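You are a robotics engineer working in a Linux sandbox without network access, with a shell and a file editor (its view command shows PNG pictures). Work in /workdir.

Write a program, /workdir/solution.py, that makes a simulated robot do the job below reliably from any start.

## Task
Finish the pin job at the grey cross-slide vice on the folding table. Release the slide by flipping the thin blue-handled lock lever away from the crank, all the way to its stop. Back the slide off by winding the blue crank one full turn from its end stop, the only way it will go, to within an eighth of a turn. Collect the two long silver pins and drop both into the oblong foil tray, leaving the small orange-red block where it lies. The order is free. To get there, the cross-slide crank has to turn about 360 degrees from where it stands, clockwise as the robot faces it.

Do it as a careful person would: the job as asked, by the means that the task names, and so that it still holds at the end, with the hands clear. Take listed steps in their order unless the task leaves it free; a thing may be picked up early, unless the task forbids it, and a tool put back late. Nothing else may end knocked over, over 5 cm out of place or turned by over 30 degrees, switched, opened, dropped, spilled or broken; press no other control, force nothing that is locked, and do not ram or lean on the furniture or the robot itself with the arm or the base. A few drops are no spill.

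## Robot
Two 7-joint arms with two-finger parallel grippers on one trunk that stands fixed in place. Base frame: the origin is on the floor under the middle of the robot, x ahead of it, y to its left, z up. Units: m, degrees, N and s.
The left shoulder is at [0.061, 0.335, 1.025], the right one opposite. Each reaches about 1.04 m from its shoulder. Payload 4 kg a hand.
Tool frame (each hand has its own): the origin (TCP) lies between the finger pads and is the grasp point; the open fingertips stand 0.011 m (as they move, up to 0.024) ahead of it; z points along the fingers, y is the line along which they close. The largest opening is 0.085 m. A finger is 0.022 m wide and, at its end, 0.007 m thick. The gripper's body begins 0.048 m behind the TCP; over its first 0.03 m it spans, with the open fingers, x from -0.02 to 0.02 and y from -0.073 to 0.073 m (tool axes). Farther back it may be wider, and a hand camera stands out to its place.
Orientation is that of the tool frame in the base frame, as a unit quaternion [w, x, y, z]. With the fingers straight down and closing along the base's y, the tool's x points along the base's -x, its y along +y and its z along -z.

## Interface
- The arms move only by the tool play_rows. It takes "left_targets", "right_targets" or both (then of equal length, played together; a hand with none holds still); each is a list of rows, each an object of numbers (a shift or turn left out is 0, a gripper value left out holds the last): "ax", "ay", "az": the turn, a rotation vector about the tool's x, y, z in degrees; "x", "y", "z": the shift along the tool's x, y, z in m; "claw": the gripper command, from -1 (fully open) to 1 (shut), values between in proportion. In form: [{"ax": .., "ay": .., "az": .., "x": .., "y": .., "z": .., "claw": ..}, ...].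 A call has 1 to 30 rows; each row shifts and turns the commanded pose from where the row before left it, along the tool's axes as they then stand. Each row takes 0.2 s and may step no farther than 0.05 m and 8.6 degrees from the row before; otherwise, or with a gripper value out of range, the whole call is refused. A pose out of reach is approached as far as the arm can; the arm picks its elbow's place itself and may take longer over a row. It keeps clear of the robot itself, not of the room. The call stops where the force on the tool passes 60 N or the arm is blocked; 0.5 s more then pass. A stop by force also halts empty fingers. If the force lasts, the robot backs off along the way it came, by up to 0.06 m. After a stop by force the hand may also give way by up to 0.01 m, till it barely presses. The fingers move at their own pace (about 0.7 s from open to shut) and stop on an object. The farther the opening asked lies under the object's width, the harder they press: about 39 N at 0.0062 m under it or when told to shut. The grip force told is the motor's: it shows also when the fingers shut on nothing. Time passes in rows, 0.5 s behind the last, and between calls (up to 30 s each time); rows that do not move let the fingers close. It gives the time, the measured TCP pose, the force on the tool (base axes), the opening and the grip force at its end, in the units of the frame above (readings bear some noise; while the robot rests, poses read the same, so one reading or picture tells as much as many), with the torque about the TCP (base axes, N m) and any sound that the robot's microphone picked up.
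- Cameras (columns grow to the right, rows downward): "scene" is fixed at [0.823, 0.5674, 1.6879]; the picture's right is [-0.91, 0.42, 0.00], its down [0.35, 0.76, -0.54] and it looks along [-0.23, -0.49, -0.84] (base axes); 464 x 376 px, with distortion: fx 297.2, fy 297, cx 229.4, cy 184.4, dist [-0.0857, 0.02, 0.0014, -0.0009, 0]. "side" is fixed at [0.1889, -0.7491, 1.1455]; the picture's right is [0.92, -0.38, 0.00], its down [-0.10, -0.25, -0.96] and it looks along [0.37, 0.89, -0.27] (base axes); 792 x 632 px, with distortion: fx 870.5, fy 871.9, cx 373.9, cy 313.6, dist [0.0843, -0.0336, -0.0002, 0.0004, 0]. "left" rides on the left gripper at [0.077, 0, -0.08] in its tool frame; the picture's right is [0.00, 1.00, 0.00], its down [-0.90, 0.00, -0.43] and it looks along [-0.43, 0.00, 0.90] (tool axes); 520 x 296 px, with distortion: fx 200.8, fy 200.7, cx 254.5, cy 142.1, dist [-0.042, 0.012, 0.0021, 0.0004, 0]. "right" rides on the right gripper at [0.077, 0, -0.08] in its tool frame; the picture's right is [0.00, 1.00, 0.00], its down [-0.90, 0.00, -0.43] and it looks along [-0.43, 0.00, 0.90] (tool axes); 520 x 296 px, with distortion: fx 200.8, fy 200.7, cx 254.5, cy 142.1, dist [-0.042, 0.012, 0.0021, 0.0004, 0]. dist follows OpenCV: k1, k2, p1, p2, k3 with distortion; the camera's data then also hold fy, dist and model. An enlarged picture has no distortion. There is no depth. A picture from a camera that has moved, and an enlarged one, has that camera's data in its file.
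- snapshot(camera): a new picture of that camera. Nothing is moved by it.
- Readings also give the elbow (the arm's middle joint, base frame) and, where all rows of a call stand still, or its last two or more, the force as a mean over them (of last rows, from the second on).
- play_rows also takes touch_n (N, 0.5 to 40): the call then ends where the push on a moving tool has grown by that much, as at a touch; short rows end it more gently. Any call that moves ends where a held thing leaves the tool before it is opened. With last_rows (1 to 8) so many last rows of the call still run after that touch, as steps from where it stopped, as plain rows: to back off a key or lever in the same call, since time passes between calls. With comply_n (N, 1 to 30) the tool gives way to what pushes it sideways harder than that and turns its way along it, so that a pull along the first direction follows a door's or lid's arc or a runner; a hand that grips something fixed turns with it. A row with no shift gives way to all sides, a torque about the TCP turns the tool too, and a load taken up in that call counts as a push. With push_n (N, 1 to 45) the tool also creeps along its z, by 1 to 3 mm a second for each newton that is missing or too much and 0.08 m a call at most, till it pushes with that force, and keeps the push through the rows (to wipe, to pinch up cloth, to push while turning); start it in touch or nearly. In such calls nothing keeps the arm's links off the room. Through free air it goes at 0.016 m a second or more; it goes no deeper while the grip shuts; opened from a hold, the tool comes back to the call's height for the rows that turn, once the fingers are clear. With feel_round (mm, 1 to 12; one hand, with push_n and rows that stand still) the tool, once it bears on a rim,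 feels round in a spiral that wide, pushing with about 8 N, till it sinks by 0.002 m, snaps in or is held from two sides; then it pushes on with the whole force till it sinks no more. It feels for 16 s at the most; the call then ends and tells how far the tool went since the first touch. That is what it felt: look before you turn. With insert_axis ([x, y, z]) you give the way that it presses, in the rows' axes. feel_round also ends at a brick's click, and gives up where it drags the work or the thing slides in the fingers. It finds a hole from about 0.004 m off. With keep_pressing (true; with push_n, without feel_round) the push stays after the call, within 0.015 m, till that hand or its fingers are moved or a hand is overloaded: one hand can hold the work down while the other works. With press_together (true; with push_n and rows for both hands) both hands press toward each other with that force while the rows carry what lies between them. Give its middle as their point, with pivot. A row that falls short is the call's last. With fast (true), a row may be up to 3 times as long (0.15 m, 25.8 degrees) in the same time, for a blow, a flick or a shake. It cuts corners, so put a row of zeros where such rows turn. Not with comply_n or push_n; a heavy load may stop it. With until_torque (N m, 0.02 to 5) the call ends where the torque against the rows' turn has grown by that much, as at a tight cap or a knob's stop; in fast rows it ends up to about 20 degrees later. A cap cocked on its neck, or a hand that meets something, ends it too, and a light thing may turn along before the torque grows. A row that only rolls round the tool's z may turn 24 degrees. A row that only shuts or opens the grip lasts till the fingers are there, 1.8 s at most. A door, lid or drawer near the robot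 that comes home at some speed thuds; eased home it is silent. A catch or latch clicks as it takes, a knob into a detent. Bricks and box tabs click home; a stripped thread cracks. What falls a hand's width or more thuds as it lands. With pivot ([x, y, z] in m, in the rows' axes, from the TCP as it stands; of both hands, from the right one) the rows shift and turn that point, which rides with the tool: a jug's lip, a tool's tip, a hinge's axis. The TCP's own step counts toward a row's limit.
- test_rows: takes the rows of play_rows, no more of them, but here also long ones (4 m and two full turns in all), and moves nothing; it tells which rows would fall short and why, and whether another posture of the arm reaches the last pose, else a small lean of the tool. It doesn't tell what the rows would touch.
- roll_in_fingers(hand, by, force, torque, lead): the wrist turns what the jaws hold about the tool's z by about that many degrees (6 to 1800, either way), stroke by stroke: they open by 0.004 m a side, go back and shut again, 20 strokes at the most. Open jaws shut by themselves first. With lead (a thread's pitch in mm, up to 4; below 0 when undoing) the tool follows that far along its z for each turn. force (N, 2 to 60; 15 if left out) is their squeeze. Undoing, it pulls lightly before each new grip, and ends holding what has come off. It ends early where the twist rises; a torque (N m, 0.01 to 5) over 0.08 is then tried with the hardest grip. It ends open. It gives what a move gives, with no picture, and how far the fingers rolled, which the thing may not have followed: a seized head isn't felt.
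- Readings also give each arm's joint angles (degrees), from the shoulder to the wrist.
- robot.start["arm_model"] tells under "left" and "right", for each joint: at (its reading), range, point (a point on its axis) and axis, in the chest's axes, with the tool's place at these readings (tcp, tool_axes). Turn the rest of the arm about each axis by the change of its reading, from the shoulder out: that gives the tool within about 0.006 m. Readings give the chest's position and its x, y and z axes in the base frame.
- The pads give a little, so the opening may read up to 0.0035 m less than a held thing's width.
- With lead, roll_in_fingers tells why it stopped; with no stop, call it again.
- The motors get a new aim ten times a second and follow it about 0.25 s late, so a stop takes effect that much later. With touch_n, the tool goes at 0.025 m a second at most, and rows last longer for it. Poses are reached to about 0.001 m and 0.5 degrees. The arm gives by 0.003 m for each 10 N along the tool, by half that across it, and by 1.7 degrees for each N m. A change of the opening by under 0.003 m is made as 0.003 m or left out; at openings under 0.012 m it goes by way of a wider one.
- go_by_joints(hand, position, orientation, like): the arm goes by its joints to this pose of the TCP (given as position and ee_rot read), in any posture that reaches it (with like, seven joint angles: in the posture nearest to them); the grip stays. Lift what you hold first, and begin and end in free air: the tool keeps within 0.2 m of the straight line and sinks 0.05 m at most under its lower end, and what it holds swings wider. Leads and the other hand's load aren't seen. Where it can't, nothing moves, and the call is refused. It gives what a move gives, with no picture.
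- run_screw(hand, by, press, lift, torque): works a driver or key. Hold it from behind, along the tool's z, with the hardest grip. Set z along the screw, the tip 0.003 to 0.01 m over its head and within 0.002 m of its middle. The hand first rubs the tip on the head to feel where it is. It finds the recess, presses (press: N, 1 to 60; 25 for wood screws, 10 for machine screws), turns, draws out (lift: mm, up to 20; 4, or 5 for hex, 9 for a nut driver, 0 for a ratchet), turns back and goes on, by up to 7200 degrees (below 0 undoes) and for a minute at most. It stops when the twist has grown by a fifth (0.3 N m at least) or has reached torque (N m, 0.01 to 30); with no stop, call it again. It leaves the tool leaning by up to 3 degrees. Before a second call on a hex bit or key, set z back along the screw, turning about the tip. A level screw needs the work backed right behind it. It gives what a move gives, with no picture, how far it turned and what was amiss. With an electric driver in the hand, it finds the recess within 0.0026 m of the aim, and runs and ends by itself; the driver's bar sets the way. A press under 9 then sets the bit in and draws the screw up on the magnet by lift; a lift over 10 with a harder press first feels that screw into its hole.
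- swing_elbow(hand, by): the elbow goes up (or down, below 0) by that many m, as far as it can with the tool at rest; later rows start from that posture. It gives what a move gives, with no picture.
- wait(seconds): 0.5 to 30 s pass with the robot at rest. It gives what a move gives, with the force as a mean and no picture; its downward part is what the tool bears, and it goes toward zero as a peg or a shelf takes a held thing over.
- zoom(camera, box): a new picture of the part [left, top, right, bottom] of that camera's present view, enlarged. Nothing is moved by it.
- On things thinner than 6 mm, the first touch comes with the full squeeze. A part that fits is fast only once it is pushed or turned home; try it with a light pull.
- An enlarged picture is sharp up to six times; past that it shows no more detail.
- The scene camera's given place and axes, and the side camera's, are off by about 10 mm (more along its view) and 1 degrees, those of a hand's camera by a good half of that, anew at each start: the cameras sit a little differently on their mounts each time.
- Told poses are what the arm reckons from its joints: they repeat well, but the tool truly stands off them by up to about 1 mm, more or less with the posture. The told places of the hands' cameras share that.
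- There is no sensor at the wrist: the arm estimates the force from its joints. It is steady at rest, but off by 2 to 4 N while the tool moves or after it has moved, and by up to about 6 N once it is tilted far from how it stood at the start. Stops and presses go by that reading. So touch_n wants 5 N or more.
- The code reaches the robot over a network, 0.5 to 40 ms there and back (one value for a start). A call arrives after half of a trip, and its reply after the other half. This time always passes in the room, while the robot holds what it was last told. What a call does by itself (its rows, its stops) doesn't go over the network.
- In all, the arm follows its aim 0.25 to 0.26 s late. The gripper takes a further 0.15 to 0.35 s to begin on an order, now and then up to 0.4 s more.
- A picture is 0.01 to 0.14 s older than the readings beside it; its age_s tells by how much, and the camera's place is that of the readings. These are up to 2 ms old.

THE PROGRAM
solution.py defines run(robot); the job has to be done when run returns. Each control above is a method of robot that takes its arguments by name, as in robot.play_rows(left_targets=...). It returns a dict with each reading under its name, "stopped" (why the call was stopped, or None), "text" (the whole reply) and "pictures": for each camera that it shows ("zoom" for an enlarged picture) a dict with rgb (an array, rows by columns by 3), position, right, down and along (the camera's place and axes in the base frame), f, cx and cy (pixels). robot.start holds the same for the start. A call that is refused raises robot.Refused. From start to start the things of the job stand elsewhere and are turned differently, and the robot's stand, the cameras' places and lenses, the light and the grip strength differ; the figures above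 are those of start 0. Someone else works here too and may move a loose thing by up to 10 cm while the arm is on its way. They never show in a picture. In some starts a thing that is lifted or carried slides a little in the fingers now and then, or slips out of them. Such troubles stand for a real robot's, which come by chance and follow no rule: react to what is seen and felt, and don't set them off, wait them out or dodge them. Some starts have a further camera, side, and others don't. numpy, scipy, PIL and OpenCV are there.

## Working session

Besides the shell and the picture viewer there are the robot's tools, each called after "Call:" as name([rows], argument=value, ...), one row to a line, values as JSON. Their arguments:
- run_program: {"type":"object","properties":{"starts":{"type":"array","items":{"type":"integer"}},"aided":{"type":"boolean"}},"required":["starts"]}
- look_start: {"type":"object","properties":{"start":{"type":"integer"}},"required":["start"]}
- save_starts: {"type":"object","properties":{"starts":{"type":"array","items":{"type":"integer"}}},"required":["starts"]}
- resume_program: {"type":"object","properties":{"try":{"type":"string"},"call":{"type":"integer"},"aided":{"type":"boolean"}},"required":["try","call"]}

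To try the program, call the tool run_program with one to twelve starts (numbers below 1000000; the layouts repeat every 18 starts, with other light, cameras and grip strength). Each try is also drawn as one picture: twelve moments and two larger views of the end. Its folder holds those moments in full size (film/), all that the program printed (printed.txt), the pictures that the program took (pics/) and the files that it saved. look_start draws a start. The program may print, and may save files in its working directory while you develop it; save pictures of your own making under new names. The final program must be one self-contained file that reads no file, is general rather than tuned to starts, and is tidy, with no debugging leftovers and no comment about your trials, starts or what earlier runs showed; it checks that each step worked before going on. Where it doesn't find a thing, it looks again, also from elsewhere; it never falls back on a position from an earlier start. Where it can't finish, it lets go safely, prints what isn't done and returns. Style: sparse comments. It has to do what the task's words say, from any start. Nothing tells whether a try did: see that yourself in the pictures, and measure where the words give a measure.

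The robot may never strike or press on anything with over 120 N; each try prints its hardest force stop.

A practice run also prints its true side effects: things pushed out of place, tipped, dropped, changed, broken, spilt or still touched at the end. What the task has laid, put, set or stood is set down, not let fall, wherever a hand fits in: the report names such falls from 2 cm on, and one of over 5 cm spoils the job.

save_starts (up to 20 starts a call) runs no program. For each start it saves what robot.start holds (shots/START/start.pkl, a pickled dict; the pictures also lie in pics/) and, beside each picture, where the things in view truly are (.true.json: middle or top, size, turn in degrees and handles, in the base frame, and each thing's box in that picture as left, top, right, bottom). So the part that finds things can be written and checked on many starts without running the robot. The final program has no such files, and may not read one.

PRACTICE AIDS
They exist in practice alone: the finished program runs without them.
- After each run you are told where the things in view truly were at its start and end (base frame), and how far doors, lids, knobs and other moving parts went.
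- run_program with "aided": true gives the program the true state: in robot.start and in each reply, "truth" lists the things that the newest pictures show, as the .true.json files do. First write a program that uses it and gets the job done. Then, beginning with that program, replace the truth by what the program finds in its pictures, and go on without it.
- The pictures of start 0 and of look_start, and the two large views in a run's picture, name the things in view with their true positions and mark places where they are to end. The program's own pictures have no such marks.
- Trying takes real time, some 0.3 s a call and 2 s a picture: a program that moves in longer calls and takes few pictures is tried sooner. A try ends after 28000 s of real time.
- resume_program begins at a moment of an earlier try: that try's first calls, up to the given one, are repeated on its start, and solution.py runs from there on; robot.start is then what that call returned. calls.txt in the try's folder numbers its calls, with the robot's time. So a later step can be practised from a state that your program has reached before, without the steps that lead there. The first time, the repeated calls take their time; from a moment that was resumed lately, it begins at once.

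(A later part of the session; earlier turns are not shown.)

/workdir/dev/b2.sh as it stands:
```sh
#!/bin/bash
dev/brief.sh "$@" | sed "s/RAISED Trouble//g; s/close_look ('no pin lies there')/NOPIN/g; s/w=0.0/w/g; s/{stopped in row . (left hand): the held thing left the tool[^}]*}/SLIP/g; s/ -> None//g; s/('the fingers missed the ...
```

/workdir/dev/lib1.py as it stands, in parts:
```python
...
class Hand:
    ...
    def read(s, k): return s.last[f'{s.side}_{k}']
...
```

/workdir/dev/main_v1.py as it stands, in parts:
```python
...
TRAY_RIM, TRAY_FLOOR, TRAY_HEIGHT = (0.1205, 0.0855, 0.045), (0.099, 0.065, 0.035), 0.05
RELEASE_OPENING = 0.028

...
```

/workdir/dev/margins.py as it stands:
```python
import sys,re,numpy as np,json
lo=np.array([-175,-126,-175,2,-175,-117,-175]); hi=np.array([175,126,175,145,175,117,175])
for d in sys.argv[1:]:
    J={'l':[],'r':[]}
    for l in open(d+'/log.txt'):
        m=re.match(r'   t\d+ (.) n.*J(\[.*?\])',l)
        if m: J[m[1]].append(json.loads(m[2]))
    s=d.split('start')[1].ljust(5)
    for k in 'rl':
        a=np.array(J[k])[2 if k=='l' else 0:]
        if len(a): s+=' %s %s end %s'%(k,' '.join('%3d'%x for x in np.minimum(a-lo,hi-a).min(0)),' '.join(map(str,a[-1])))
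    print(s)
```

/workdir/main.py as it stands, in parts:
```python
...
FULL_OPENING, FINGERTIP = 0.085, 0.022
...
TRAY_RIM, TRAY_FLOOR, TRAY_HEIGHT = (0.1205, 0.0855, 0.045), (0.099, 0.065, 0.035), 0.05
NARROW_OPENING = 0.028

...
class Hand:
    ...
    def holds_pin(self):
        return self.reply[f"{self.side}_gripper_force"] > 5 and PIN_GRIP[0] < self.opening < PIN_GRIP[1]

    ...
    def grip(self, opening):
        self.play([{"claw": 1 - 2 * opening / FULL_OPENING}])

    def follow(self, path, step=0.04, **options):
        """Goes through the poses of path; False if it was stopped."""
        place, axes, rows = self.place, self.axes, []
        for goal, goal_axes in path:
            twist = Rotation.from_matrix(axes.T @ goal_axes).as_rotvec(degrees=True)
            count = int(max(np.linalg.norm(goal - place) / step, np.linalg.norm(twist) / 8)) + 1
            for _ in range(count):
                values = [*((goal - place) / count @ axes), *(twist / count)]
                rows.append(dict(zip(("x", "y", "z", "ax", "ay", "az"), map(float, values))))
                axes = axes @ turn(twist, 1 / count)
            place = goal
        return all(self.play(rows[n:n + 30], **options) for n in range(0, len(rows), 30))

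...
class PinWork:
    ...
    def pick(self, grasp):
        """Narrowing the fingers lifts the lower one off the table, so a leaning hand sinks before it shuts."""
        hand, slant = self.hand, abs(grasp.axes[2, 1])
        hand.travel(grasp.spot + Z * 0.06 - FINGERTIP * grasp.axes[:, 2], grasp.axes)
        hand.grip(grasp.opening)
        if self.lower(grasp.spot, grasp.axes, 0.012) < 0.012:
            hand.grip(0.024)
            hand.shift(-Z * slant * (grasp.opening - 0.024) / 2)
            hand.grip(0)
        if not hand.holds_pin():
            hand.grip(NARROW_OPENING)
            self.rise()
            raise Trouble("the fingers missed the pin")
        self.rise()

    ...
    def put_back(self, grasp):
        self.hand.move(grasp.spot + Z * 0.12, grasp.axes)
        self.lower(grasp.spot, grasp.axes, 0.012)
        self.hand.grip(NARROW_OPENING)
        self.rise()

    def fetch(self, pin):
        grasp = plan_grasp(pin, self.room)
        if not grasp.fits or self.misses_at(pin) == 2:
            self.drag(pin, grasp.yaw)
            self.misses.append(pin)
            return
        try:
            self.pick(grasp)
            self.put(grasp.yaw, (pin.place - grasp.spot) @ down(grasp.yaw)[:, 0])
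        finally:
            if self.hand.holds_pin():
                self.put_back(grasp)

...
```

Call:
run_program(starts=[12,4,2,7,15,16], aided=true)

```text
start 12: the program ran to its end; ended at 215 s after 157 calls; force stops 0; side effects: none; picture: runs/016_start12/film.png
truly, at the start (base frame, m): cross-slide lock lever middle [0.552, -0.149, 0.8], turned to 50.0 degrees (shut 0.0, open 50.0); cross-slide crank middle [0.48, -0.263, 0.82], turned to 0.0 degrees (shut 0.0, open 2160.0); pedal pivot pin middle [0.59, 0.099, 0.755], turned 180.0 degrees; foil pan middle [0.698, 0.272, 0.77], turned -174.0 degrees; pedal pivot pin middle [0.75, 0.096, 0.755], turned 180.0 degrees
truly, at the end (base frame, m): cross-slide lock lever middle [0.552, -0.149, 0.8], turned to 50.0 degrees (shut 0.0, open 50.0); cross-slide crank middle [0.48, -0.263, 0.82], turned to 0.0 degrees (shut 0.0, open 2160.0); pedal pivot pin middle [0.707, 0.312, 0.759], turned -97.0 degrees; foil pan middle [0.699, 0.281, 0.77], turned -177.0 degrees; pedal pivot pin middle [0.642, 0.281, 0.759], turned -169.0 degrees
truly, parts that move: cross-slide lock lever turns from 0 (shut) to 50 (open) degrees: 50 at the start, 50 to 50 on the way, 50 at the end; cross-slide crank turns from 0 (shut) to 2160 (open) degrees: 0 at the start, 0 to 0 on the way, 0 at the end; vice slide slides from 0 (shut) to 30 (open) mm: 0 at the start, 0 to 0 on the way, 0 at the end
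modes ['wall', 'tray', 'tray']
Done: lever at its stop, crank turned by 0 degrees, both pins in the tray.

start 4: the program ran to its end; ended at 186 s after 136 calls; force stops 0; side effects: none; picture: runs/016_start4/film.png
truly, at the start (base frame, m): cross-slide lock lever middle [0.602, -0.149, 0.8], turned to 50.0 degrees (shut 0.0, open 50.0); cross-slide crank middle [0.53, -0.263, 0.82], turned to 0.0 degrees (shut 0.0, open 2160.0); pedal pivot pin middle [0.64, 0.099, 0.755], turned 180.0 degrees; foil pan middle [0.843, 0.29, 0.77], turned -32.0 degrees; pedal pivot pin middle [0.8, 0.096, 0.755], turned 180.0 degrees
truly, at the end (base frame, m): cross-slide lock lever middle [0.602, -0.149, 0.8], turned to 50.0 degrees (shut 0.0, open 50.0); cross-slide crank middle [0.53, -0.263, 0.82], turned to 0.0 degrees (shut 0.0, open 2160.0); pedal pivot pin middle [0.89, 0.272, 0.759], turned 173.0 degrees; foil pan middle [0.844, 0.29, 0.77], turned -32.0 degrees; pedal pivot pin middle [0.811, 0.274, 0.759], turned -113.0 degrees
truly, parts that move: cross-slide lock lever turns from 0 (shut) to 50 (open) degrees: 50 at the start, 50 to 50 on the way, 50 at the end; cross-slide crank turns from 0 (shut) to 2160 (open) degrees: 0 at the start, 0 to 0 on the way, 0 at the end; vice slide slides from 0 (shut) to 30 (open) mm: 0 at the start, 0 to 0 on the way, 0 at the end
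modes ['wall', 'tray', 'tray']
Done: lever at its stop, crank turned by 0 degrees, both pins in the tray.

start 2: the program ran to its end; ended at 221 s after 157 calls; force stops 0; side effects: none; picture: runs/016_start2/film.png
truly, at the start (base frame, m): cross-slide lock lever middle [0.552, -0.149, 0.8], turned to 50.0 degrees (shut 0.0, open 50.0); cross-slide crank middle [0.48, -0.263, 0.82], turned to 0.0 degrees (shut 0.0, open 2160.0); pedal pivot pin middle [0.59, 0.099, 0.755], turned 180.0 degrees; foil pan middle [0.652, 0.301, 0.77], turned 20.0 degrees; pedal pivot pin middle [0.75, 0.096, 0.755], turned 180.0 degrees; steel offcut middle [0.622, 0.311, 0.756], turned 30.0 degrees
truly, at the end (base frame, m): cross-slide lock lever middle [0.552, -0.149, 0.8], turned to 50.0 degrees (shut 0.0, open 50.0); cross-slide crank middle [0.48, -0.263, 0.82], turned to 0.0 degrees (shut 0.0, open 2160.0); pedal pivot pin middle [0.705, 0.327, 0.759], turned -156.0 degrees; foil pan middle [0.652, 0.302, 0.77], turned 20.0 degrees; pedal pivot pin middle [0.641, 0.261, 0.759], turned -64.0 degrees; steel offcut middle [0.621, 0.312, 0.756], turned 30.0 degrees
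truly, parts that move: cross-slide lock lever turns from 0 (shut) to 50 (open) degrees: 50 at the start, 50 to 50 on the way, 50 at the end; cross-slide crank turns from 0 (shut) to 2160 (open) degrees: 0 at the start, 0 to 0 on the way, 0 at the end; vice slide slides from 0 (shut) to 30 (open) mm: 0 at the start, 0 to 0 on the way, 0 at the end
modes ['wall', 'tray', 'tray']
Done: lever at its stop, crank turned by 0 degrees, both pins in the tray.

start 7: the program ran to its end; ended at 282 s after 200 calls; force stops 0; side effects: none; picture: runs/016_start7/film.png
truly, at the start (base frame, m): cross-slide lock lever middle [0.552, -0.099, 0.8], turned to 50.0 degrees (shut 0.0, open 50.0); cross-slide crank middle [0.48, -0.213, 0.82], turned to 0.0 degrees (shut 0.0, open 2160.0); pedal pivot pin middle [0.59, 0.149, 0.755], turned 180.0 degrees; foil pan middle [0.815, 0.358, 0.77], turned -5.0 degrees; pedal pivot pin middle [0.75, 0.146, 0.755], turned 180.0 degrees; vice slide middle [0.741, -0.183, 0.827], slid to 0.0 (shut 0.0, open 0.03)
truly, at the end (base frame, m): cross-slide lock lever middle [0.552, -0.099, 0.8], turned to 50.0 degrees (shut 0.0, open 50.0); cross-slide crank middle [0.48, -0.213, 0.82], turned to 0.0 degrees (shut 0.0, open 2160.0); pedal pivot pin middle [0.869, 0.386, 0.759], turned 0.0 degrees; foil pan middle [0.823, 0.389, 0.77], turned -10.0 degrees; pedal pivot pin middle [0.779, 0.358, 0.759], turned 79.0 degrees
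truly, parts that move: cross-slide lock lever turns from 0 (shut) to 50 (open) degrees: 50 at the start, 50 to 50 on the way, 50 at the end; cross-slide crank turns from 0 (shut) to 2160 (open) degrees: 0 at the start, 0 to 0 on the way, 0 at the end; vice slide slides from 0 (shut) to 30 (open) mm: 0 at the start, 0 to 0 on the way, 0 at the end
modes ['wall', 'tray', 'tray']
Done: lever at its stop, crank turned by 0 degrees, both pins in the tray.

start 15: the program ran to its end; ended at 223 s after 157 calls; force stops 0; side effects: none; picture: runs/016_start15/film.png
truly, at the start (base frame, m): cross-slide lock lever middle [0.552, -0.149, 0.8], turned to 50.0 degrees (shut 0.0, open 50.0); cross-slide crank middle [0.48, -0.263, 0.82], turned to 0.0 degrees (shut 0.0, open 2160.0); pedal pivot pin middle [0.59, 0.099, 0.755], turned 180.0 degrees; foil pan middle [0.77, 0.28, 0.77], turned 21.0 degrees; pedal pivot pin middle [0.75, 0.096, 0.755], turned 180.0 degrees
truly, at the end (base frame, m): cross-slide lock lever middle [0.552, -0.149, 0.8], turned to 50.0 degrees (shut 0.0, open 50.0); cross-slide crank middle [0.48, -0.263, 0.82], turned to 0.0 degrees (shut 0.0, open 2160.0); pedal pivot pin middle [0.739, 0.25, 0.759], turned 112.0 degrees; foil pan middle [0.767, 0.292, 0.77], turned 20.0 degrees; pedal pivot pin middle [0.814, 0.316, 0.759], turned -177.0 degrees
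truly, parts that move: cross-slide lock lever turns from 0 (shut) to 50 (open) degrees: 50 at the start, 50 to 50 on the way, 50 at the end; cross-slide crank turns from 0 (shut) to 2160 (open) degrees: 0 at the start, 0 to 0 on the way, 0 at the end; vice slide slides from 0 (shut) to 30 (open) mm: 0 at the start, 0 to 0 on the way, 0 at the end
modes ['wall', 'tray', 'tray']
Done: lever at its stop, crank turned by 0 degrees, both pins in the tray.

start 16: the program ran to its end; ended at 186 s after 136 calls; force stops 0; side effects: none; picture: runs/016_start16/film.png
truly, at the start (base frame, m): cross-slide lock lever middle [0.552, -0.149, 0.8], turned to 50.0 degrees (shut 0.0, open 50.0); cross-slide crank middle [0.48, -0.263, 0.82], turned to 0.0 degrees (shut 0.0, open 2160.0); pedal pivot pin middle [0.59, 0.099, 0.755], turned 180.0 degrees; foil pan middle [0.788, 0.301, 0.77], turned 10.0 degrees; pedal pivot pin middle [0.75, 0.096, 0.755], turned 180.0 degrees; vice slide middle [0.741, -0.233, 0.827], slid to 0.0 (shut 0.0, open 0.03)
truly, at the end (base frame, m): cross-slide lock lever middle [0.552, -0.149, 0.8], turned to 50.0 degrees (shut 0.0, open 50.0); cross-slide crank middle [0.48, -0.263, 0.82], turned to 0.0 degrees (shut 0.0, open 2160.0); pedal pivot pin middle [0.761, 0.264, 0.759], turned -83.0 degrees; foil pan middle [0.787, 0.311, 0.77], turned 12.0 degrees; pedal pivot pin middle [0.838, 0.328, 0.759], turned 175.0 degrees
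truly, parts that move: cross-slide lock lever turns from 0 (shut) to 50 (open) degrees: 50 at the start, 50 to 50 on the way, 50 at the end; cross-slide crank turns from 0 (shut) to 2160 (open) degrees: 0 at the start, 0 to 0 on the way, 0 at the end; vice slide slides from 0 (shut) to 30 (open) mm: 0 at the start, 0 to 0 on the way, 0 at the end
modes ['wall', 'tray', 'tray']
Done: lever at its stop, crank turned by 0 degrees, both pins in the tray.
```

```bash
cd /workdir && dev/b2.sh runs/016_start7 | cut -c1-200; cat main.py dev/debug.py > solution.py; python -c "import solution"
```

```text
== runs/016_start7

 S(818,358|-5|0.71) L581 d0 #8((755,145|90|0.99) (599,150|90|0.94)) #10((751,141|90|0.94) (870,247|6|0.53)) low-0w453 pick w155 STRESS RAISED wall 
 S(819,364|-5|0.72) L722 d0 #14((598,149|86|0.96) (786,263|175|0.65)) #16((591,145|91|0.96)) low-0w453 SLIP pick w 
 S(819,364|-5|0.72) L635 d0 #20((561,173|73|0.95) (786,263|175|0.65)) #22((555,169|75|0.98)) low-0w453 pick w161 STRESS RAISED tray TRAYMOVED#26 low2w155 
 S(820,364|-5|0.71) L1373 d1 #31((785,263|175|0.65)) #33((784,265|174|0.81)) low16w drag w 
 S(823,379|-8|0.72) L1302 d1 #37((778,278|-7|0.85)) #39((781,278|-7|0.84)) low4w drag w 
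 S(826,389|-9|0.73) L1284 d1 #43((776,239|173|0.99)) #45((776,238|172|0.99)) low-0w453 pick w155 STRESS RAISED tray TRAYMOVED#49 low2w155 
 S(825,390|-9|0.71) L1958 d2 #54()
```

Call:
run_program(starts=[54,55,56,57,58,59,60,61,62,63,64,65])

```text
start 54: the program ran to its end; ended at 242 s after 158 calls; force stops 0; side effects: none; picture: runs/017_start54/film.png
truly, at the start (base frame, m): cross-slide lock lever middle [0.602, -0.149, 0.8], turned to 50.0 degrees (shut 0.0, open 50.0); cross-slide crank middle [0.53, -0.263, 0.82], turned to 0.0 degrees (shut 0.0, open 2160.0); pedal pivot pin middle [0.64, 0.099, 0.755], turned 180.0 degrees; foil pan middle [0.777, 0.286, 0.77], turned 163.0 degrees; pedal pivot pin middle [0.8, 0.096, 0.755], turned 180.0 degrees
truly, at the end (base frame, m): cross-slide lock lever middle [0.598, -0.065, 0.8], turned to -0.0 degrees (shut 0.0, open 50.0); cross-slide crank middle [0.53, -0.263, 0.821], turned to 358.7 degrees (shut 0.0, open 2160.0); pedal pivot pin middle [0.727, 0.307, 0.759], turned -175.0 degrees; foil pan middle [0.777, 0.286, 0.77], turned 163.0 degrees; pedal pivot pin middle [0.795, 0.308, 0.759], turned -119.0 degrees
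truly, parts that move: cross-slide lock lever turns from 0 (shut) to 50 (open) degrees: 50 at the start, -0 to 50 on the way, -0 at the end; cross-slide crank turns from 0 (shut) to 2160 (open) degrees: 0 at the start, 0 to 358.7 on the way, 358.7 at the end; vice slide slides from 0 (shut) to 30 (open) mm: 0 at the start, 0 to 5 on the way, 5 at the end
Done: lever at its stop, crank turned by 356 degrees, both pins in the tray.

start 55: the program ran to its end; ended at 208 s after 136 calls; force stops 0; side effects: none; picture: runs/017_start55/film.png
truly, at the start (base frame, m): cross-slide lock lever middle [0.602, -0.099, 0.8], turned to 50.0 degrees (shut 0.0, open 50.0); cross-slide crank middle [0.53, -0.213, 0.82], turned to 0.0 degrees (shut 0.0, open 2160.0); pedal pivot pin middle [0.64, 0.149, 0.755], turned 180.0 degrees; foil pan middle [0.709, 0.307, 0.77], turned -6.0 degrees; pedal pivot pin middle [0.8, 0.146, 0.755], turned 180.0 degrees
truly, at the end (base frame, m): cross-slide lock lever middle [0.598, -0.015, 0.8], turned to -0.0 degrees (shut 0.0, open 50.0); cross-slide crank middle [0.53, -0.213, 0.821], turned to 358.3 degrees (shut 0.0, open 2160.0); pedal pivot pin middle [0.687, 0.279, 0.759], turned -85.0 degrees; foil pan middle [0.709, 0.307, 0.77], turned -6.0 degrees; pedal pivot pin middle [0.759, 0.306, 0.759], turned -166.0 degrees; steel offcut middle [0.686, 0.329, 0.756], turned 4.0 degrees
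truly, parts that move: cross-slide lock lever turns from 0 (shut) to 50 (open) degrees: 50 at the start, -0 to 50 on the way, -0 at the end; cross-slide crank turns from 0 (shut) to 2160 (open) degrees: 0 at the start, 0 to 358.3 on the way, 358.3 at the end; vice slide slides from 0 (shut) to 30 (open) mm: 0 at the start, 0 to 5 on the way, 5 at the end
Done: lever at its stop, crank turned by 358 degrees, both pins in the tray.

start 56: the program ran to its end; ended at 207 s after 136 calls; force stops 0; side effects: none; picture: runs/017_start56/film.png
truly, at the start (base frame, m): cross-slide lock lever middle [0.552, -0.149, 0.8], turned to 50.0 degrees (shut 0.0, open 50.0); cross-slide crank middle [0.48, -0.263, 0.82], turned to 0.0 degrees (shut 0.0, open 2160.0); pedal pivot pin middle [0.59, 0.099, 0.755], turned 180.0 degrees; foil pan middle [0.652, 0.301, 0.77], turned 20.0 degrees; pedal pivot pin middle [0.75, 0.096, 0.755], turned 180.0 degrees; vice slide middle [0.741, -0.233, 0.827], slid to 0.0 (shut 0.0, open 0.03)
truly, at the end (base frame, m): cross-slide lock lever middle [0.548, -0.065, 0.8], turned to -0.0 degrees (shut 0.0, open 50.0); cross-slide crank middle [0.48, -0.263, 0.823], turned to 355.0 degrees (shut 0.0, open 2160.0); pedal pivot pin middle [0.698, 0.323, 0.759], turned -135.0 degrees; foil pan middle [0.652, 0.301, 0.77], turned 20.0 degrees; pedal pivot pin middle [0.648, 0.264, 0.759], turned -75.0 degrees; steel offcut middle [0.622, 0.311, 0.756], turned 30.0 degrees
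truly, parts that move: cross-slide lock lever turns from 0 (shut) to 50 (open) degrees: 50 at the start, -0 to 50 on the way, -0 at the end; cross-slide crank turns from 0 (shut) to 2160 (open) degrees: 0 at the start, 0 to 355 on the way, 355 at the end; vice slide slides from 0 (shut) to 30 (open) mm: 0 at the start, 0 to 4.9 on the way, 4.9 at the end
Done: lever at its stop, crank turned by 352 degrees, both pins in the tray.

start 57: the program ran to its end; ended at 207 s after 136 calls; force stops 0; side effects: none; picture: runs/017_start57/film.png
truly, at the start (base frame, m): cross-slide lock lever middle [0.602, -0.199, 0.8], turned to 50.0 degrees (shut 0.0, open 50.0); cross-slide crank middle [0.53, -0.313, 0.82], turned to 0.0 degrees (shut 0.0, open 2160.0); pedal pivot pin middle [0.64, 0.049, 0.755], turned 180.0 degrees; foil pan middle [0.865, 0.215, 0.77], turned -1.0 degrees; pedal pivot pin middle [0.8, 0.046, 0.755], turned 180.0 degrees
truly, at the end (base frame, m): cross-slide lock lever middle [0.598, -0.115, 0.8], turned to -0.0 degrees (shut 0.0, open 50.0); cross-slide crank middle [0.53, -0.313, 0.823], turned to 353.8 degrees (shut 0.0, open 2160.0); pedal pivot pin middle [0.938, 0.216, 0.759], turned 175.0 degrees; foil pan middle [0.865, 0.215, 0.77], turned -1.0 degrees; pedal pivot pin middle [0.845, 0.175, 0.759], turned -84.0 degrees
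truly, parts that move: cross-slide lock lever turns from 0 (shut) to 50 (open) degrees: 50 at the start, -0 to 50 on the way, -0 at the end; cross-slide crank turns from 0 (shut) to 2160 (open) degrees: 0 at the start, 0 to 353.8 on the way, 353.8 at the end; vice slide slides from 0 (shut) to 30 (open) mm: 0 at the start, 0 to 4.9 on the way, 4.9 at the end
Done: lever at its stop, crank turned by 352 degrees, both pins in the tray.

start 58: the program ran to its end; ended at 198 s after 136 calls; force stops 0; side effects: none; picture: runs/017_start58/film.png
truly, at the start (base frame, m): cross-slide lock lever middle [0.602, -0.149, 0.8], turned to 50.0 degrees (shut 0.0, open 50.0); cross-slide crank middle [0.53, -0.263, 0.82], turned to 0.0 degrees (shut 0.0, open 2160.0); pedal pivot pin middle [0.64, 0.099, 0.755], turned 180.0 degrees; foil pan middle [0.843, 0.29, 0.77], turned -32.0 degrees; pedal pivot pin middle [0.8, 0.096, 0.755], turned 180.0 degrees; vice slide middle [0.791, -0.233, 0.827], slid to 0.0 (shut 0.0, open 0.03)
truly, at the end (base frame, m): cross-slide lock lever middle [0.598, -0.065, 0.8], turned to -0.0 degrees (shut 0.0, open 50.0); cross-slide crank middle [0.53, -0.263, 0.82], turned to 359.2 degrees (shut 0.0, open 2160.0); pedal pivot pin middle [0.889, 0.264, 0.759], turned 177.0 degrees; foil pan middle [0.843, 0.29, 0.77], turned -32.0 degrees; pedal pivot pin middle [0.792, 0.271, 0.759], turned -127.0 degrees
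truly, parts that move: cross-slide lock lever turns from 0 (shut) to 50 (open) degrees: 50 at the start, -0 to 50 on the way, -0 at the end; cross-slide crank turns from 0 (shut) to 2160 (open) degrees: 0 at the start, 0 to 359.2 on the way, 359.2 at the end; vice slide slides from 0 (shut) to 30 (open) mm: 0 at the start, 0 to 5 on the way, 5 at the end
Done: lever at its stop, crank turned by 356 degrees, both pins in the tray.

start 59: the program ran to its end; ended at 205 s after 136 calls; force stops 0; side effects: none; picture: runs/017_start59/film.png
truly, at the start (base frame, m): cross-slide lock lever middle [0.552, -0.149, 0.8], turned to 50.0 degrees (shut 0.0, open 50.0); cross-slide crank middle [0.48, -0.263, 0.82], turned to 0.0 degrees (shut 0.0, open 2160.0); pedal pivot pin middle [0.59, 0.099, 0.755], turned 180.0 degrees; foil pan middle [0.692, 0.293, 0.77], turned -21.0 degrees; pedal pivot pin middle [0.75, 0.096, 0.755], turned 180.0 degrees
truly, at the end (base frame, m): cross-slide lock lever middle [0.548, -0.065, 0.8], turned to -0.0 degrees (shut 0.0, open 50.0); cross-slide crank middle [0.48, -0.263, 0.821], turned to 358.8 degrees (shut 0.0, open 2160.0); pedal pivot pin middle [0.744, 0.28, 0.759], turned 175.0 degrees; foil pan middle [0.692, 0.293, 0.77], turned -21.0 degrees; pedal pivot pin middle [0.66, 0.268, 0.759], turned -96.0 degrees; steel offcut middle [0.676, 0.32, 0.756], turned -11.0 degrees
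truly, parts that move: cross-slide lock lever turns from 0 (shut) to 50 (open) degrees: 50 at the start, -0 to 50 on the way, -0 at the end; cross-slide crank turns from 0 (shut) to 2160 (open) degrees: 0 at the start, 0 to 358.8 on the way, 358.8 at the end; vice slide slides from 0 (shut) to 30 (open) mm: 0 at the start, 0 to 5 on the way, 5 at the end
Done: lever at its stop, crank turned by 356 degrees, both pins in the tray.

start 60: the program ran to its end; ended at 207 s after 136 calls; force stops 0; side effects: none; picture: runs/017_start60/film.png
truly, at the start (base frame, m): cross-slide lock lever middle [0.552, -0.099, 0.8], turned to 50.0 degrees (shut 0.0, open 50.0); cross-slide crank middle [0.48, -0.213, 0.82], turned to 0.0 degrees (shut 0.0, open 2160.0); pedal pivot pin middle [0.59, 0.149, 0.755], turned 180.0 degrees; foil pan middle [0.697, 0.343, 0.77], turned -95.0 degrees; pedal pivot pin middle [0.75, 0.146, 0.755], turned 180.0 degrees
truly, at the end (base frame, m): cross-slide lock lever middle [0.548, -0.015, 0.8], turned to -0.0 degrees (shut 0.0, open 50.0); cross-slide crank middle [0.48, -0.213, 0.822], turned to 356.9 degrees (shut 0.0, open 2160.0); pedal pivot pin middle [0.67, 0.365, 0.759], turned 175.0 degrees; foil pan middle [0.697, 0.343, 0.77], turned -95.0 degrees; pedal pivot pin middle [0.684, 0.286, 0.759], turned -75.0 degrees
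truly, parts that move: cross-slide lock lever turns from 0 (shut) to 50 (open) degrees: 50 at the start, -0 to 50 on the way, -0 at the end; cross-slide crank turns from 0 (shut) to 2160 (open) degrees: 0 at the start, 0 to 356.9 on the way, 356.9 at the end; vice slide slides from 0 (shut) to 30 (open) mm: 0 at the start, 0 to 5 on the way, 5 at the end
Done: lever at its stop, crank turned by 356 degrees, both pins in the tray.

start 61: the program ran to its end; ended at 213 s after 136 calls; force stops 0; side effects: none; picture: runs/017_start61/film.png
truly, at the start (base frame, m): cross-slide lock lever middle [0.552, -0.099, 0.8], turned to 50.0 degrees (shut 0.0, open 50.0); cross-slide crank middle [0.48, -0.213, 0.82], turned to 0.0 degrees (shut 0.0, open 2160.0); pedal pivot pin middle [0.59, 0.149, 0.755], turned 180.0 degrees; foil pan middle [0.815, 0.358, 0.77], turned -5.0 degrees; pedal pivot pin middle [0.75, 0.146, 0.755], turned 180.0 degrees
truly, at the end (base frame, m): cross-slide lock lever middle [0.548, -0.015, 0.8], turned to -0.0 degrees (shut 0.0, open 50.0); cross-slide crank middle [0.48, -0.213, 0.819], turned to 361.0 degrees (shut 0.0, open 2160.0); pedal pivot pin middle [0.777, 0.324, 0.759], turned -97.0 degrees; foil pan middle [0.815, 0.358, 0.77], turned -5.0 degrees; pedal pivot pin middle [0.862, 0.361, 0.759], turned -173.0 degrees
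truly, parts that move: cross-slide lock lever turns from 0 (shut) to 50 (open) degrees: 50 at the start, -0 to 50 on the way, -0 at the end; cross-slide crank turns from 0 (shut) to 2160 (open) degrees: 0 at the start, 0 to 361 on the way, 361 at the end; vice slide slides from 0 (shut) to 30 (open) mm: 0 at the start, 0 to 5 on the way, 5 at the end
Done: lever at its stop, crank turned by 362 degrees, both pins in the tray.

start 62: the program ran to its end; ended at 206 s after 136 calls; force stops 0; side effects: none; picture: runs/017_start62/film.png
truly, at the start (base frame, m): cross-slide lock lever middle [0.552, -0.099, 0.8], turned to 50.0 degrees (shut 0.0, open 50.0); cross-slide crank middle [0.48, -0.213, 0.82], turned to 0.0 degrees (shut 0.0, open 2160.0); pedal pivot pin middle [0.59, 0.149, 0.755], turned 180.0 degrees; foil pan middle [0.794, 0.342, 0.77], turned -22.0 degrees; pedal pivot pin middle [0.75, 0.146, 0.755], turned 180.0 degrees; vice slide middle [0.741, -0.183, 0.827], slid to 0.0 (shut 0.0, open 0.03)
truly, at the end (base frame, m): cross-slide lock lever middle [0.548, -0.015, 0.8], turned to -0.0 degrees (shut 0.0, open 50.0); cross-slide crank middle [0.48, -0.213, 0.822], turned to 356.9 degrees (shut 0.0, open 2160.0); pedal pivot pin middle [0.757, 0.325, 0.759], turned -104.0 degrees; foil pan middle [0.794, 0.342, 0.77], turned -22.0 degrees; pedal pivot pin middle [0.836, 0.33, 0.759], turned 174.0 degrees
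truly, parts that move: cross-slide lock lever turns from 0 (shut) to 50 (open) degrees: 50 at the start, -0 to 50 on the way, -0 at the end; cross-slide crank turns from 0 (shut) to 2160 (open) degrees: 0 at the start, 0 to 356.9 on the way, 356.9 at the end; vice slide slides from 0 (shut) to 30 (open) mm: 0 at the start, 0 to 5 on the way, 5 at the end
Done: lever at its stop, crank turned by 357 degrees, both pins in the tray.

start 63: the program ran to its end; ended at 234 s after 158 calls; force stops 0; side effects: none; picture: runs/017_start63/film.png
truly, at the start (base frame, m): cross-slide lock lever middle [0.552, -0.149, 0.8], turned to 50.0 degrees (shut 0.0, open 50.0); cross-slide crank middle [0.48, -0.263, 0.82], turned to 0.0 degrees (shut 0.0, open 2160.0); pedal pivot pin middle [0.59, 0.099, 0.755], turned 180.0 degrees; foil pan middle [0.847, 0.286, 0.77], turned -17.0 degrees; pedal pivot pin middle [0.75, 0.096, 0.755], turned 180.0 degrees; vice slide middle [0.741, -0.233, 0.827], slid to 0.0 (shut 0.0, open 0.03)
truly, at the end (base frame, m): cross-slide lock lever middle [0.548, -0.065, 0.8], turned to -0.0 degrees (shut 0.0, open 50.0); cross-slide crank middle [0.48, -0.263, 0.82], turned to 359.4 degrees (shut 0.0, open 2160.0); pedal pivot pin middle [0.899, 0.272, 0.759], turned -172.0 degrees; foil pan middle [0.848, 0.286, 0.77], turned -17.0 degrees; pedal pivot pin middle [0.812, 0.258, 0.759], turned -95.0 degrees
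truly, parts that move: cross-slide lock lever turns from 0 (shut) to 50 (open) degrees: 50 at the start, -0 to 50 on the way, -0 at the end; cross-slide crank turns from 0 (shut) to 2160 (open) degrees: 0 at the start, 0 to 359.4 on the way, 359.4 at the end; vice slide slides from 0 (shut) to 30 (open) mm: 0 at the start, 0 to 5 on the way, 5 at the end
Done: lever at its stop, crank turned by 361 degrees, both pins in the tray.

start 64: the program ran to its end; ended at 210 s after 136 calls; force stops 0; side effects: none; picture: runs/017_start64/film.png
truly, at the start (base frame, m): cross-slide lock lever middle [0.552, -0.149, 0.8], turned to 50.0 degrees (shut 0.0, open 50.0); cross-slide crank middle [0.48, -0.263, 0.82], turned to 0.0 degrees (shut 0.0, open 2160.0); pedal pivot pin middle [0.59, 0.099, 0.755], turned 180.0 degrees; foil pan middle [0.639, 0.256, 0.77], turned -179.0 degrees; pedal pivot pin middle [0.75, 0.096, 0.755], turned 180.0 degrees; steel offcut middle [0.664, 0.236, 0.756], turned -170.0 degrees
truly, at the end (base frame, m): cross-slide lock lever middle [0.548, -0.065, 0.8], turned to -0.0 degrees (shut 0.0, open 50.0); cross-slide crank middle [0.48, -0.263, 0.822], turned to 356.2 degrees (shut 0.0, open 2160.0); pedal pivot pin middle [0.643, 0.282, 0.759], turned -86.0 degrees; foil pan middle [0.639, 0.256, 0.77], turned -179.0 degrees; pedal pivot pin middle [0.583, 0.258, 0.759], turned -156.0 degrees
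truly, parts that move: cross-slide lock lever turns from 0 (shut) to 50 (open) degrees: 50 at the start, -0 to 50 on the way, -0 at the end; cross-slide crank turns from 0 (shut) to 2160 (open) degrees: 0 at the start, 0 to 356.2 on the way, 356.2 at the end; vice slide slides from 0 (shut) to 30 (open) mm: 0 at the start, 0 to 4.9 on the way, 4.9 at the end
Done: lever at its stop, crank turned by 357 degrees, both pins in the tray.

start 65: the program ran to its end; ended at 212 s after 136 calls; force stops 0; side effects: none; picture: runs/017_start65/film.png
truly, at the start (base frame, m): cross-slide lock lever middle [0.552, -0.149, 0.8], turned to 50.0 degrees (shut 0.0, open 50.0); cross-slide crank middle [0.48, -0.263, 0.82], turned to 0.0 degrees (shut 0.0, open 2160.0); pedal pivot pin middle [0.59, 0.099, 0.755], turned 180.0 degrees; foil pan middle [0.821, 0.274, 0.77], turned -6.0 degrees; pedal pivot pin middle [0.75, 0.096, 0.755], turned 180.0 degrees; vice slide middle [0.741, -0.233, 0.827], slid to 0.0 (shut 0.0, open 0.03)
truly, at the end (base frame, m): cross-slide lock lever middle [0.548, -0.065, 0.8], turned to -0.0 degrees (shut 0.0, open 50.0); cross-slide crank middle [0.48, -0.263, 0.822], turned to 356.7 degrees (shut 0.0, open 2160.0); pedal pivot pin middle [0.873, 0.271, 0.759], turned -174.0 degrees; foil pan middle [0.821, 0.274, 0.77], turned -6.0 degrees; pedal pivot pin middle [0.791, 0.24, 0.759], turned -86.0 degrees
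truly, parts that move: cross-slide lock lever turns from 0 (shut) to 50 (open) degrees: 50 at the start, -0 to 50 on the way, -0 at the end; cross-slide crank turns from 0 (shut) to 2160 (open) degrees: 0 at the start, 0 to 356.7 on the way, 356.7 at the end; vice slide slides from 0 (shut) to 30 (open) mm: 0 at the start, 0 to 5 on the way, 5 at the end
Done: lever at its stop, crank turned by 354 degrees, both pins in the tray.
```

```bash
cd /workdir && python dev/margins.py runs/017_* | cut -c1-110; dev/b2.sh runs/017_start{54,63,55,64}; grep -h "^locate ->" runs/017*/log.txt | sed 's/.*P(//; s/).*//' | tr '\n' ' '; echo; python - <<'P'
import re,glob
for d in sorted(glob.glob('/workdir/runs/017_*')):
    L=open(d+'/log.txt').read()
    F=[max(abs(int(x)) for x in m.split(',')) for m in re.findall(r' F\[(.*?)\]',L)]
    print(d[-2:],'maxF',max(F),'relocate',L.count('locate_tray ->')-L.count('survey_tray ->'),'false',len(re.findall('RAISED|straddle -> False',L)),end=' | ')
P
awk 'length>120' main.py; python -m pyflakes main.py 2>&1 | head; grep -n "#" main.py
```

```text
54    r 111  45  93  41 115  19  12 end -64 19 -72 87 18 87 127 l 158  53 155  19 155  31  99 end -12 7 -1 89 
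55    r 111  48  95  40 119  17  17 end -64 19 -73 87 19 87 126 l 161  55 154  28 155  32 104 end -14 7 -4 88 
56    r 108  47  86  31 117  21  15 end -64 19 -72 87 18 87 127 l 159  55 152  27 155  33 104 end -14 8 -3 88 
57    r 110  43  90  41 112  23  11 end -65 20 -74 87 19 87 126 l 154  47 150  22 159  33  87 end -13 7 -2 89 
58    r 111  46  94  41 116  20  14 end -64 19 -72 87 18 87 127 l 160  53 155  20 154  32  91 end -13 8 -2 88 
59    r 108  47  88  32 117  21  14 end -64 20 -73 87 18 87 126 l 158  54 152  24 155  29  90 end -14 8 -4 88 
60    r 111  49  88  30 121  18  22 end -64 20 -73 87 18 87 126 l 157  55 157  24 159  30  85 end -14 8 -3 88 
61    r 111  50  89  30 121  20  21 end -64 20 -73 87 19 87 126 l 158  54 158  24 160  31  91 end -13 7 -2 89 
62    r 111  49  88  30 120  17  21 end -63 19 -72 87 18 87 126 l 158  55 158  25 160  30  83 end -12 7 -1 89 
63    r 109  48  88  31 118  24  14 end -64 20 -73 87 19 87 126 l 159  52 149  25 152  33 100 end -15 7 -4 89 
64    r 108  47  87  31 117  21  15 end -64 19 -73 87 18 87 126 l 159  55 151  26 153  33 104 end -13 8 -2 88 
65    r 108  47  86  31 116  20  15 end -64 19 -73 87 18 87 126 l 160  53 151  18 149  30 103 end -15 7 -4 88 
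== runs/017_start54
m-22.5 m182 m356 
 S(777,283|-17|0.71) L689 d0 #14((642,92|88|0.92) (799,92|91|0.91)) #16((637,91|92|0.98) (526,22|43|0.49)) low-1w452 pick w157 low2w157 
 S(777,283|-17|0.71) L1218 d1 #21((799,91|92|0.91)) #23((795,86|90|0.92)) low-2w452 SLIP pick w 
 S(777,283|-17|0.71) L1219 d1 #27((793,89|92|0.90)) #29((789,88|90|0.96)) low-2w452 pick w157 low8w157 
 S(777,283|-17|0.69) L1861 d2 #34()
== runs/017_start63
m-22.5 m181 m361 
 S(846,286|-17|0.69) L730 d0 #14((593,97|89|0.98) (748,95|92|0.97)) #16((591,95|92|0.97)) low0w451 SLIP pick w 
 S(846,286|-17|0.68) L729 d0 #20((577,96|77|0.95) (749,95|91|0.93)) #22((576,95|80|0.98)) low1w451 pick w156 low2w156 
 S(848,286|-17|0.68) L1282 d1 #27((748,96|92|0.99)) #29((751,92|90|0.96)) low0w451 pick w156 low8w156 
 S(848,286|-17|0.68) L1819 d2 #34()
== runs/017_start55
m-22 m180 m358 
 S(710,307|-5|0.70) L526 d0 #14((800,145|90|0.93) (646,148|89|0.89)) #16((800,142|89|0.86)) low-1w452 pick w156 low4w156 
 S(710,307|-5|0.69) L1354 d1 #21((646,150|89|0.89)) #23((641,151|91|0.79) (543,78|113|0.45)) low-1w452 pick w156 low1w156 
 S(710,307|-5|0.70) L1883 d2 #28()
== runs/017_start64
m-22 m183 m357 
 S(639,255|1|0.71) L669 d0 #14((749,93|90|0.91) (593,100|93|0.83)) #16((747,91|90|0.91)) low-1w453 pick w156 low7w156 
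 S(639,255|1|0.71) L1217 d1 #21((593,100|92|0.82)) #23((589,89|94|0.82) (498,20|91|0.52)) low-0w453 pick w161 low2w156 
 S(639,257|1|0.68) L1858 d2 #28()
0.591,-0.234,0.820|0|-0.43 0.591,-0.182,0.821|0|-0.53 0.540,-0.232,0.820|-0|-0.46 0.590,-0.284,0.821|-1|-0.44 0.590,-0.233,0.820|-0|-0.45 0.542,-0.233,0.820|0|-0.46 0.540,-0.183,0.821|-0|-0.48 0.541,-0.181,0.819|0|-0.52 0.540,-0.182,0.821|0|-0.45 0.541,-0.232,0.820|0|-0.43 0.541,-0.233,0.820|-0|-0.47 0.540,-0.233,0.821|-0|-0.56 
54 maxF 4 relocate 0 false 0 | 55 maxF 4 relocate 0 false 0 | 56 maxF 5 relocate 0 false 0 | 57 maxF 4 relocate 0 false 0 | 58 maxF 4 relocate 0 false 0 | 59 maxF 5 relocate 0 false 0 | 60 maxF 5 relocate 0 false 0 | 61 maxF 4 relocate 0 false 0 | 62 maxF 4 relocate 0 false 0 | 63 maxF 5 relocate 0 false 0 | 64 maxF 4 relocate 0 false 0 | 65 maxF 5 relocate 0 false 0 | 
python3.13: No module named pyflakes
15:# The robot; points and directions of the hand are in the tool frame.
19:        "right": ([0.42, -0.4, 1.1], -45, [-64, 20, -74, 87, 19, 87, 125])}  # place, heading, joints
25:# The vice, in its own frame; handles are (length, radius).
31:# The loose things; outlines are (half length, half width, corner radius).
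```

View /workdir/runs/017_start63/film.png

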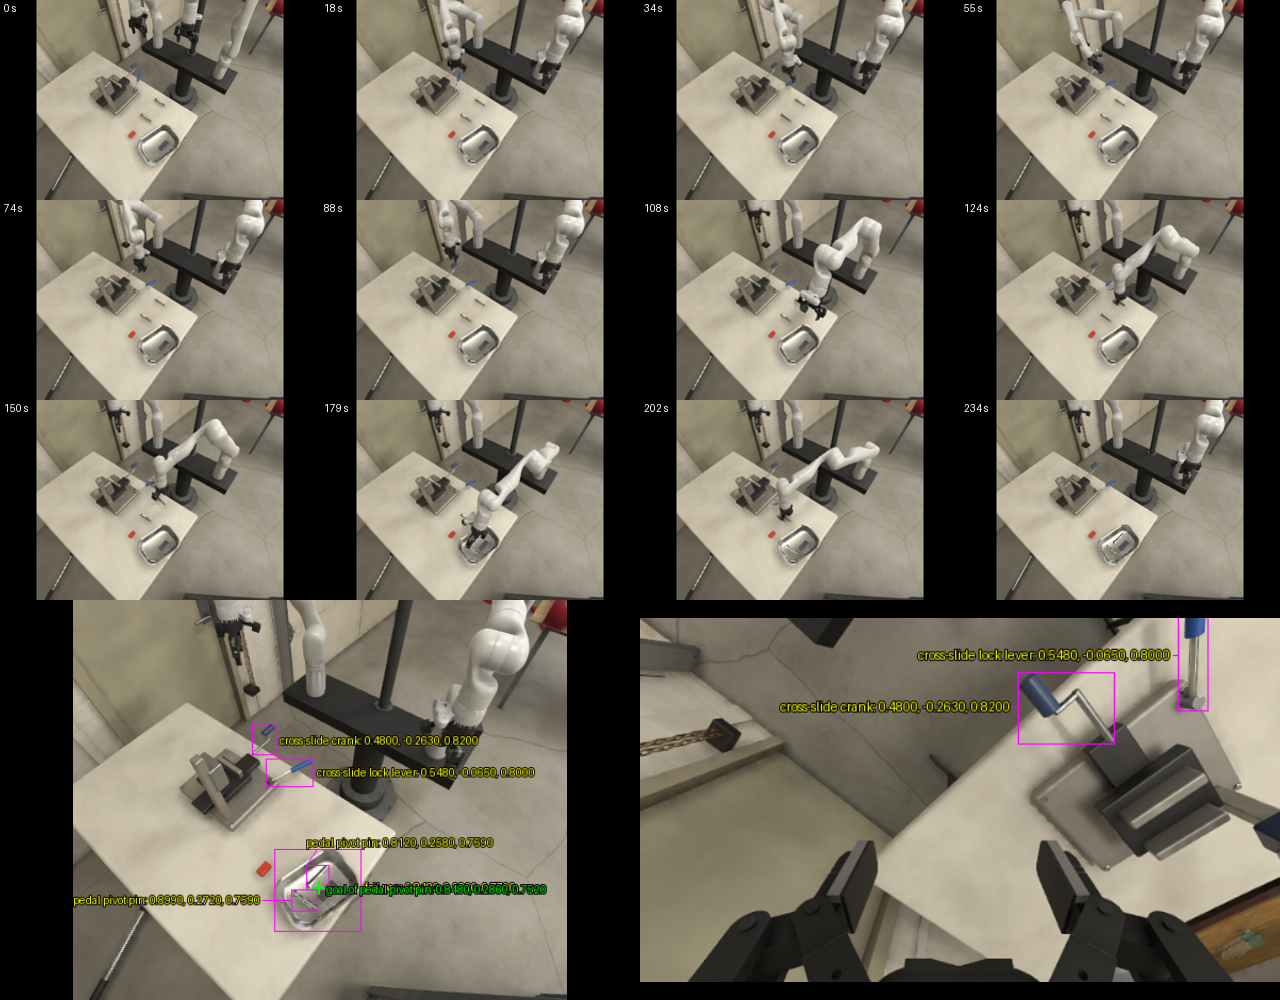

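```bash
cd /workdir && python - <<'P'
s=open('main.py').read()
def rep(a,b):
    global s
    assert s.count(a)==1,(s.count(a),a)
    s=s.replace(a,b)
rep('''    def follow(self, path''','''    def let_go(self):
        self.grip(min(self.opening + 0.012, FULL_OPENING))

    def follow(self, path''')
rep('''        """Narrowing the fingers lifts the lower one off the table, so a leaning hand sinks before it shuts."""
''','''        """Grips the pin and lifts it; a leaning hand sinks further as its fingers narrow."""
''')
rep('''        if not hand.holds_pin():
            hand.grip(NARROW_OPENING)
''','''        if not hand.holds_pin():
            hand.let_go()
''')
rep('''                    hand.grip(NARROW_OPENING)
''','''                    hand.let_go()
''')
rep('''        self.hand.grip(NARROW_OPENING)
''','''        self.hand.let_go()
''')
rep('''    def fetch(self, pin):
''','''    def fetch(self, pin):
        """Takes the pin to the tray or, where it can't be gripped, drags it clear for the next try."""
''')
s=s.replace('NARROW_OPENING','RELEASE_OPENING')
open('main.py','w').write(s)
import ast,re
t=ast.parse(s)
names=[n.name for n in ast.walk(t) if isinstance(n,(ast.FunctionDef,ast.ClassDef))]+[x.id for n in t.body if isinstance(n,ast.Assign) for x in ast.walk(n.targets[0]) if isinstance(x,ast.Name)]
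print('unused:',[n for n in names if len(re.findall(r'\b'+n+r'\b',s))<2])
P
awk 'length>120' main.py; cp main.py solution.py; python -c "import solution"; grep -nE "open\(|pickle|truth|print" solution.py; wc -l solution.py
```

```text
unused: ['run']
754:        print(f"Not done: {name} ({trouble}).")
771:        print(f"Done: lever at its stop, crank turned by {work.vice.crank:.0f} degrees, both pins in the tray.")
771 solution.py
```

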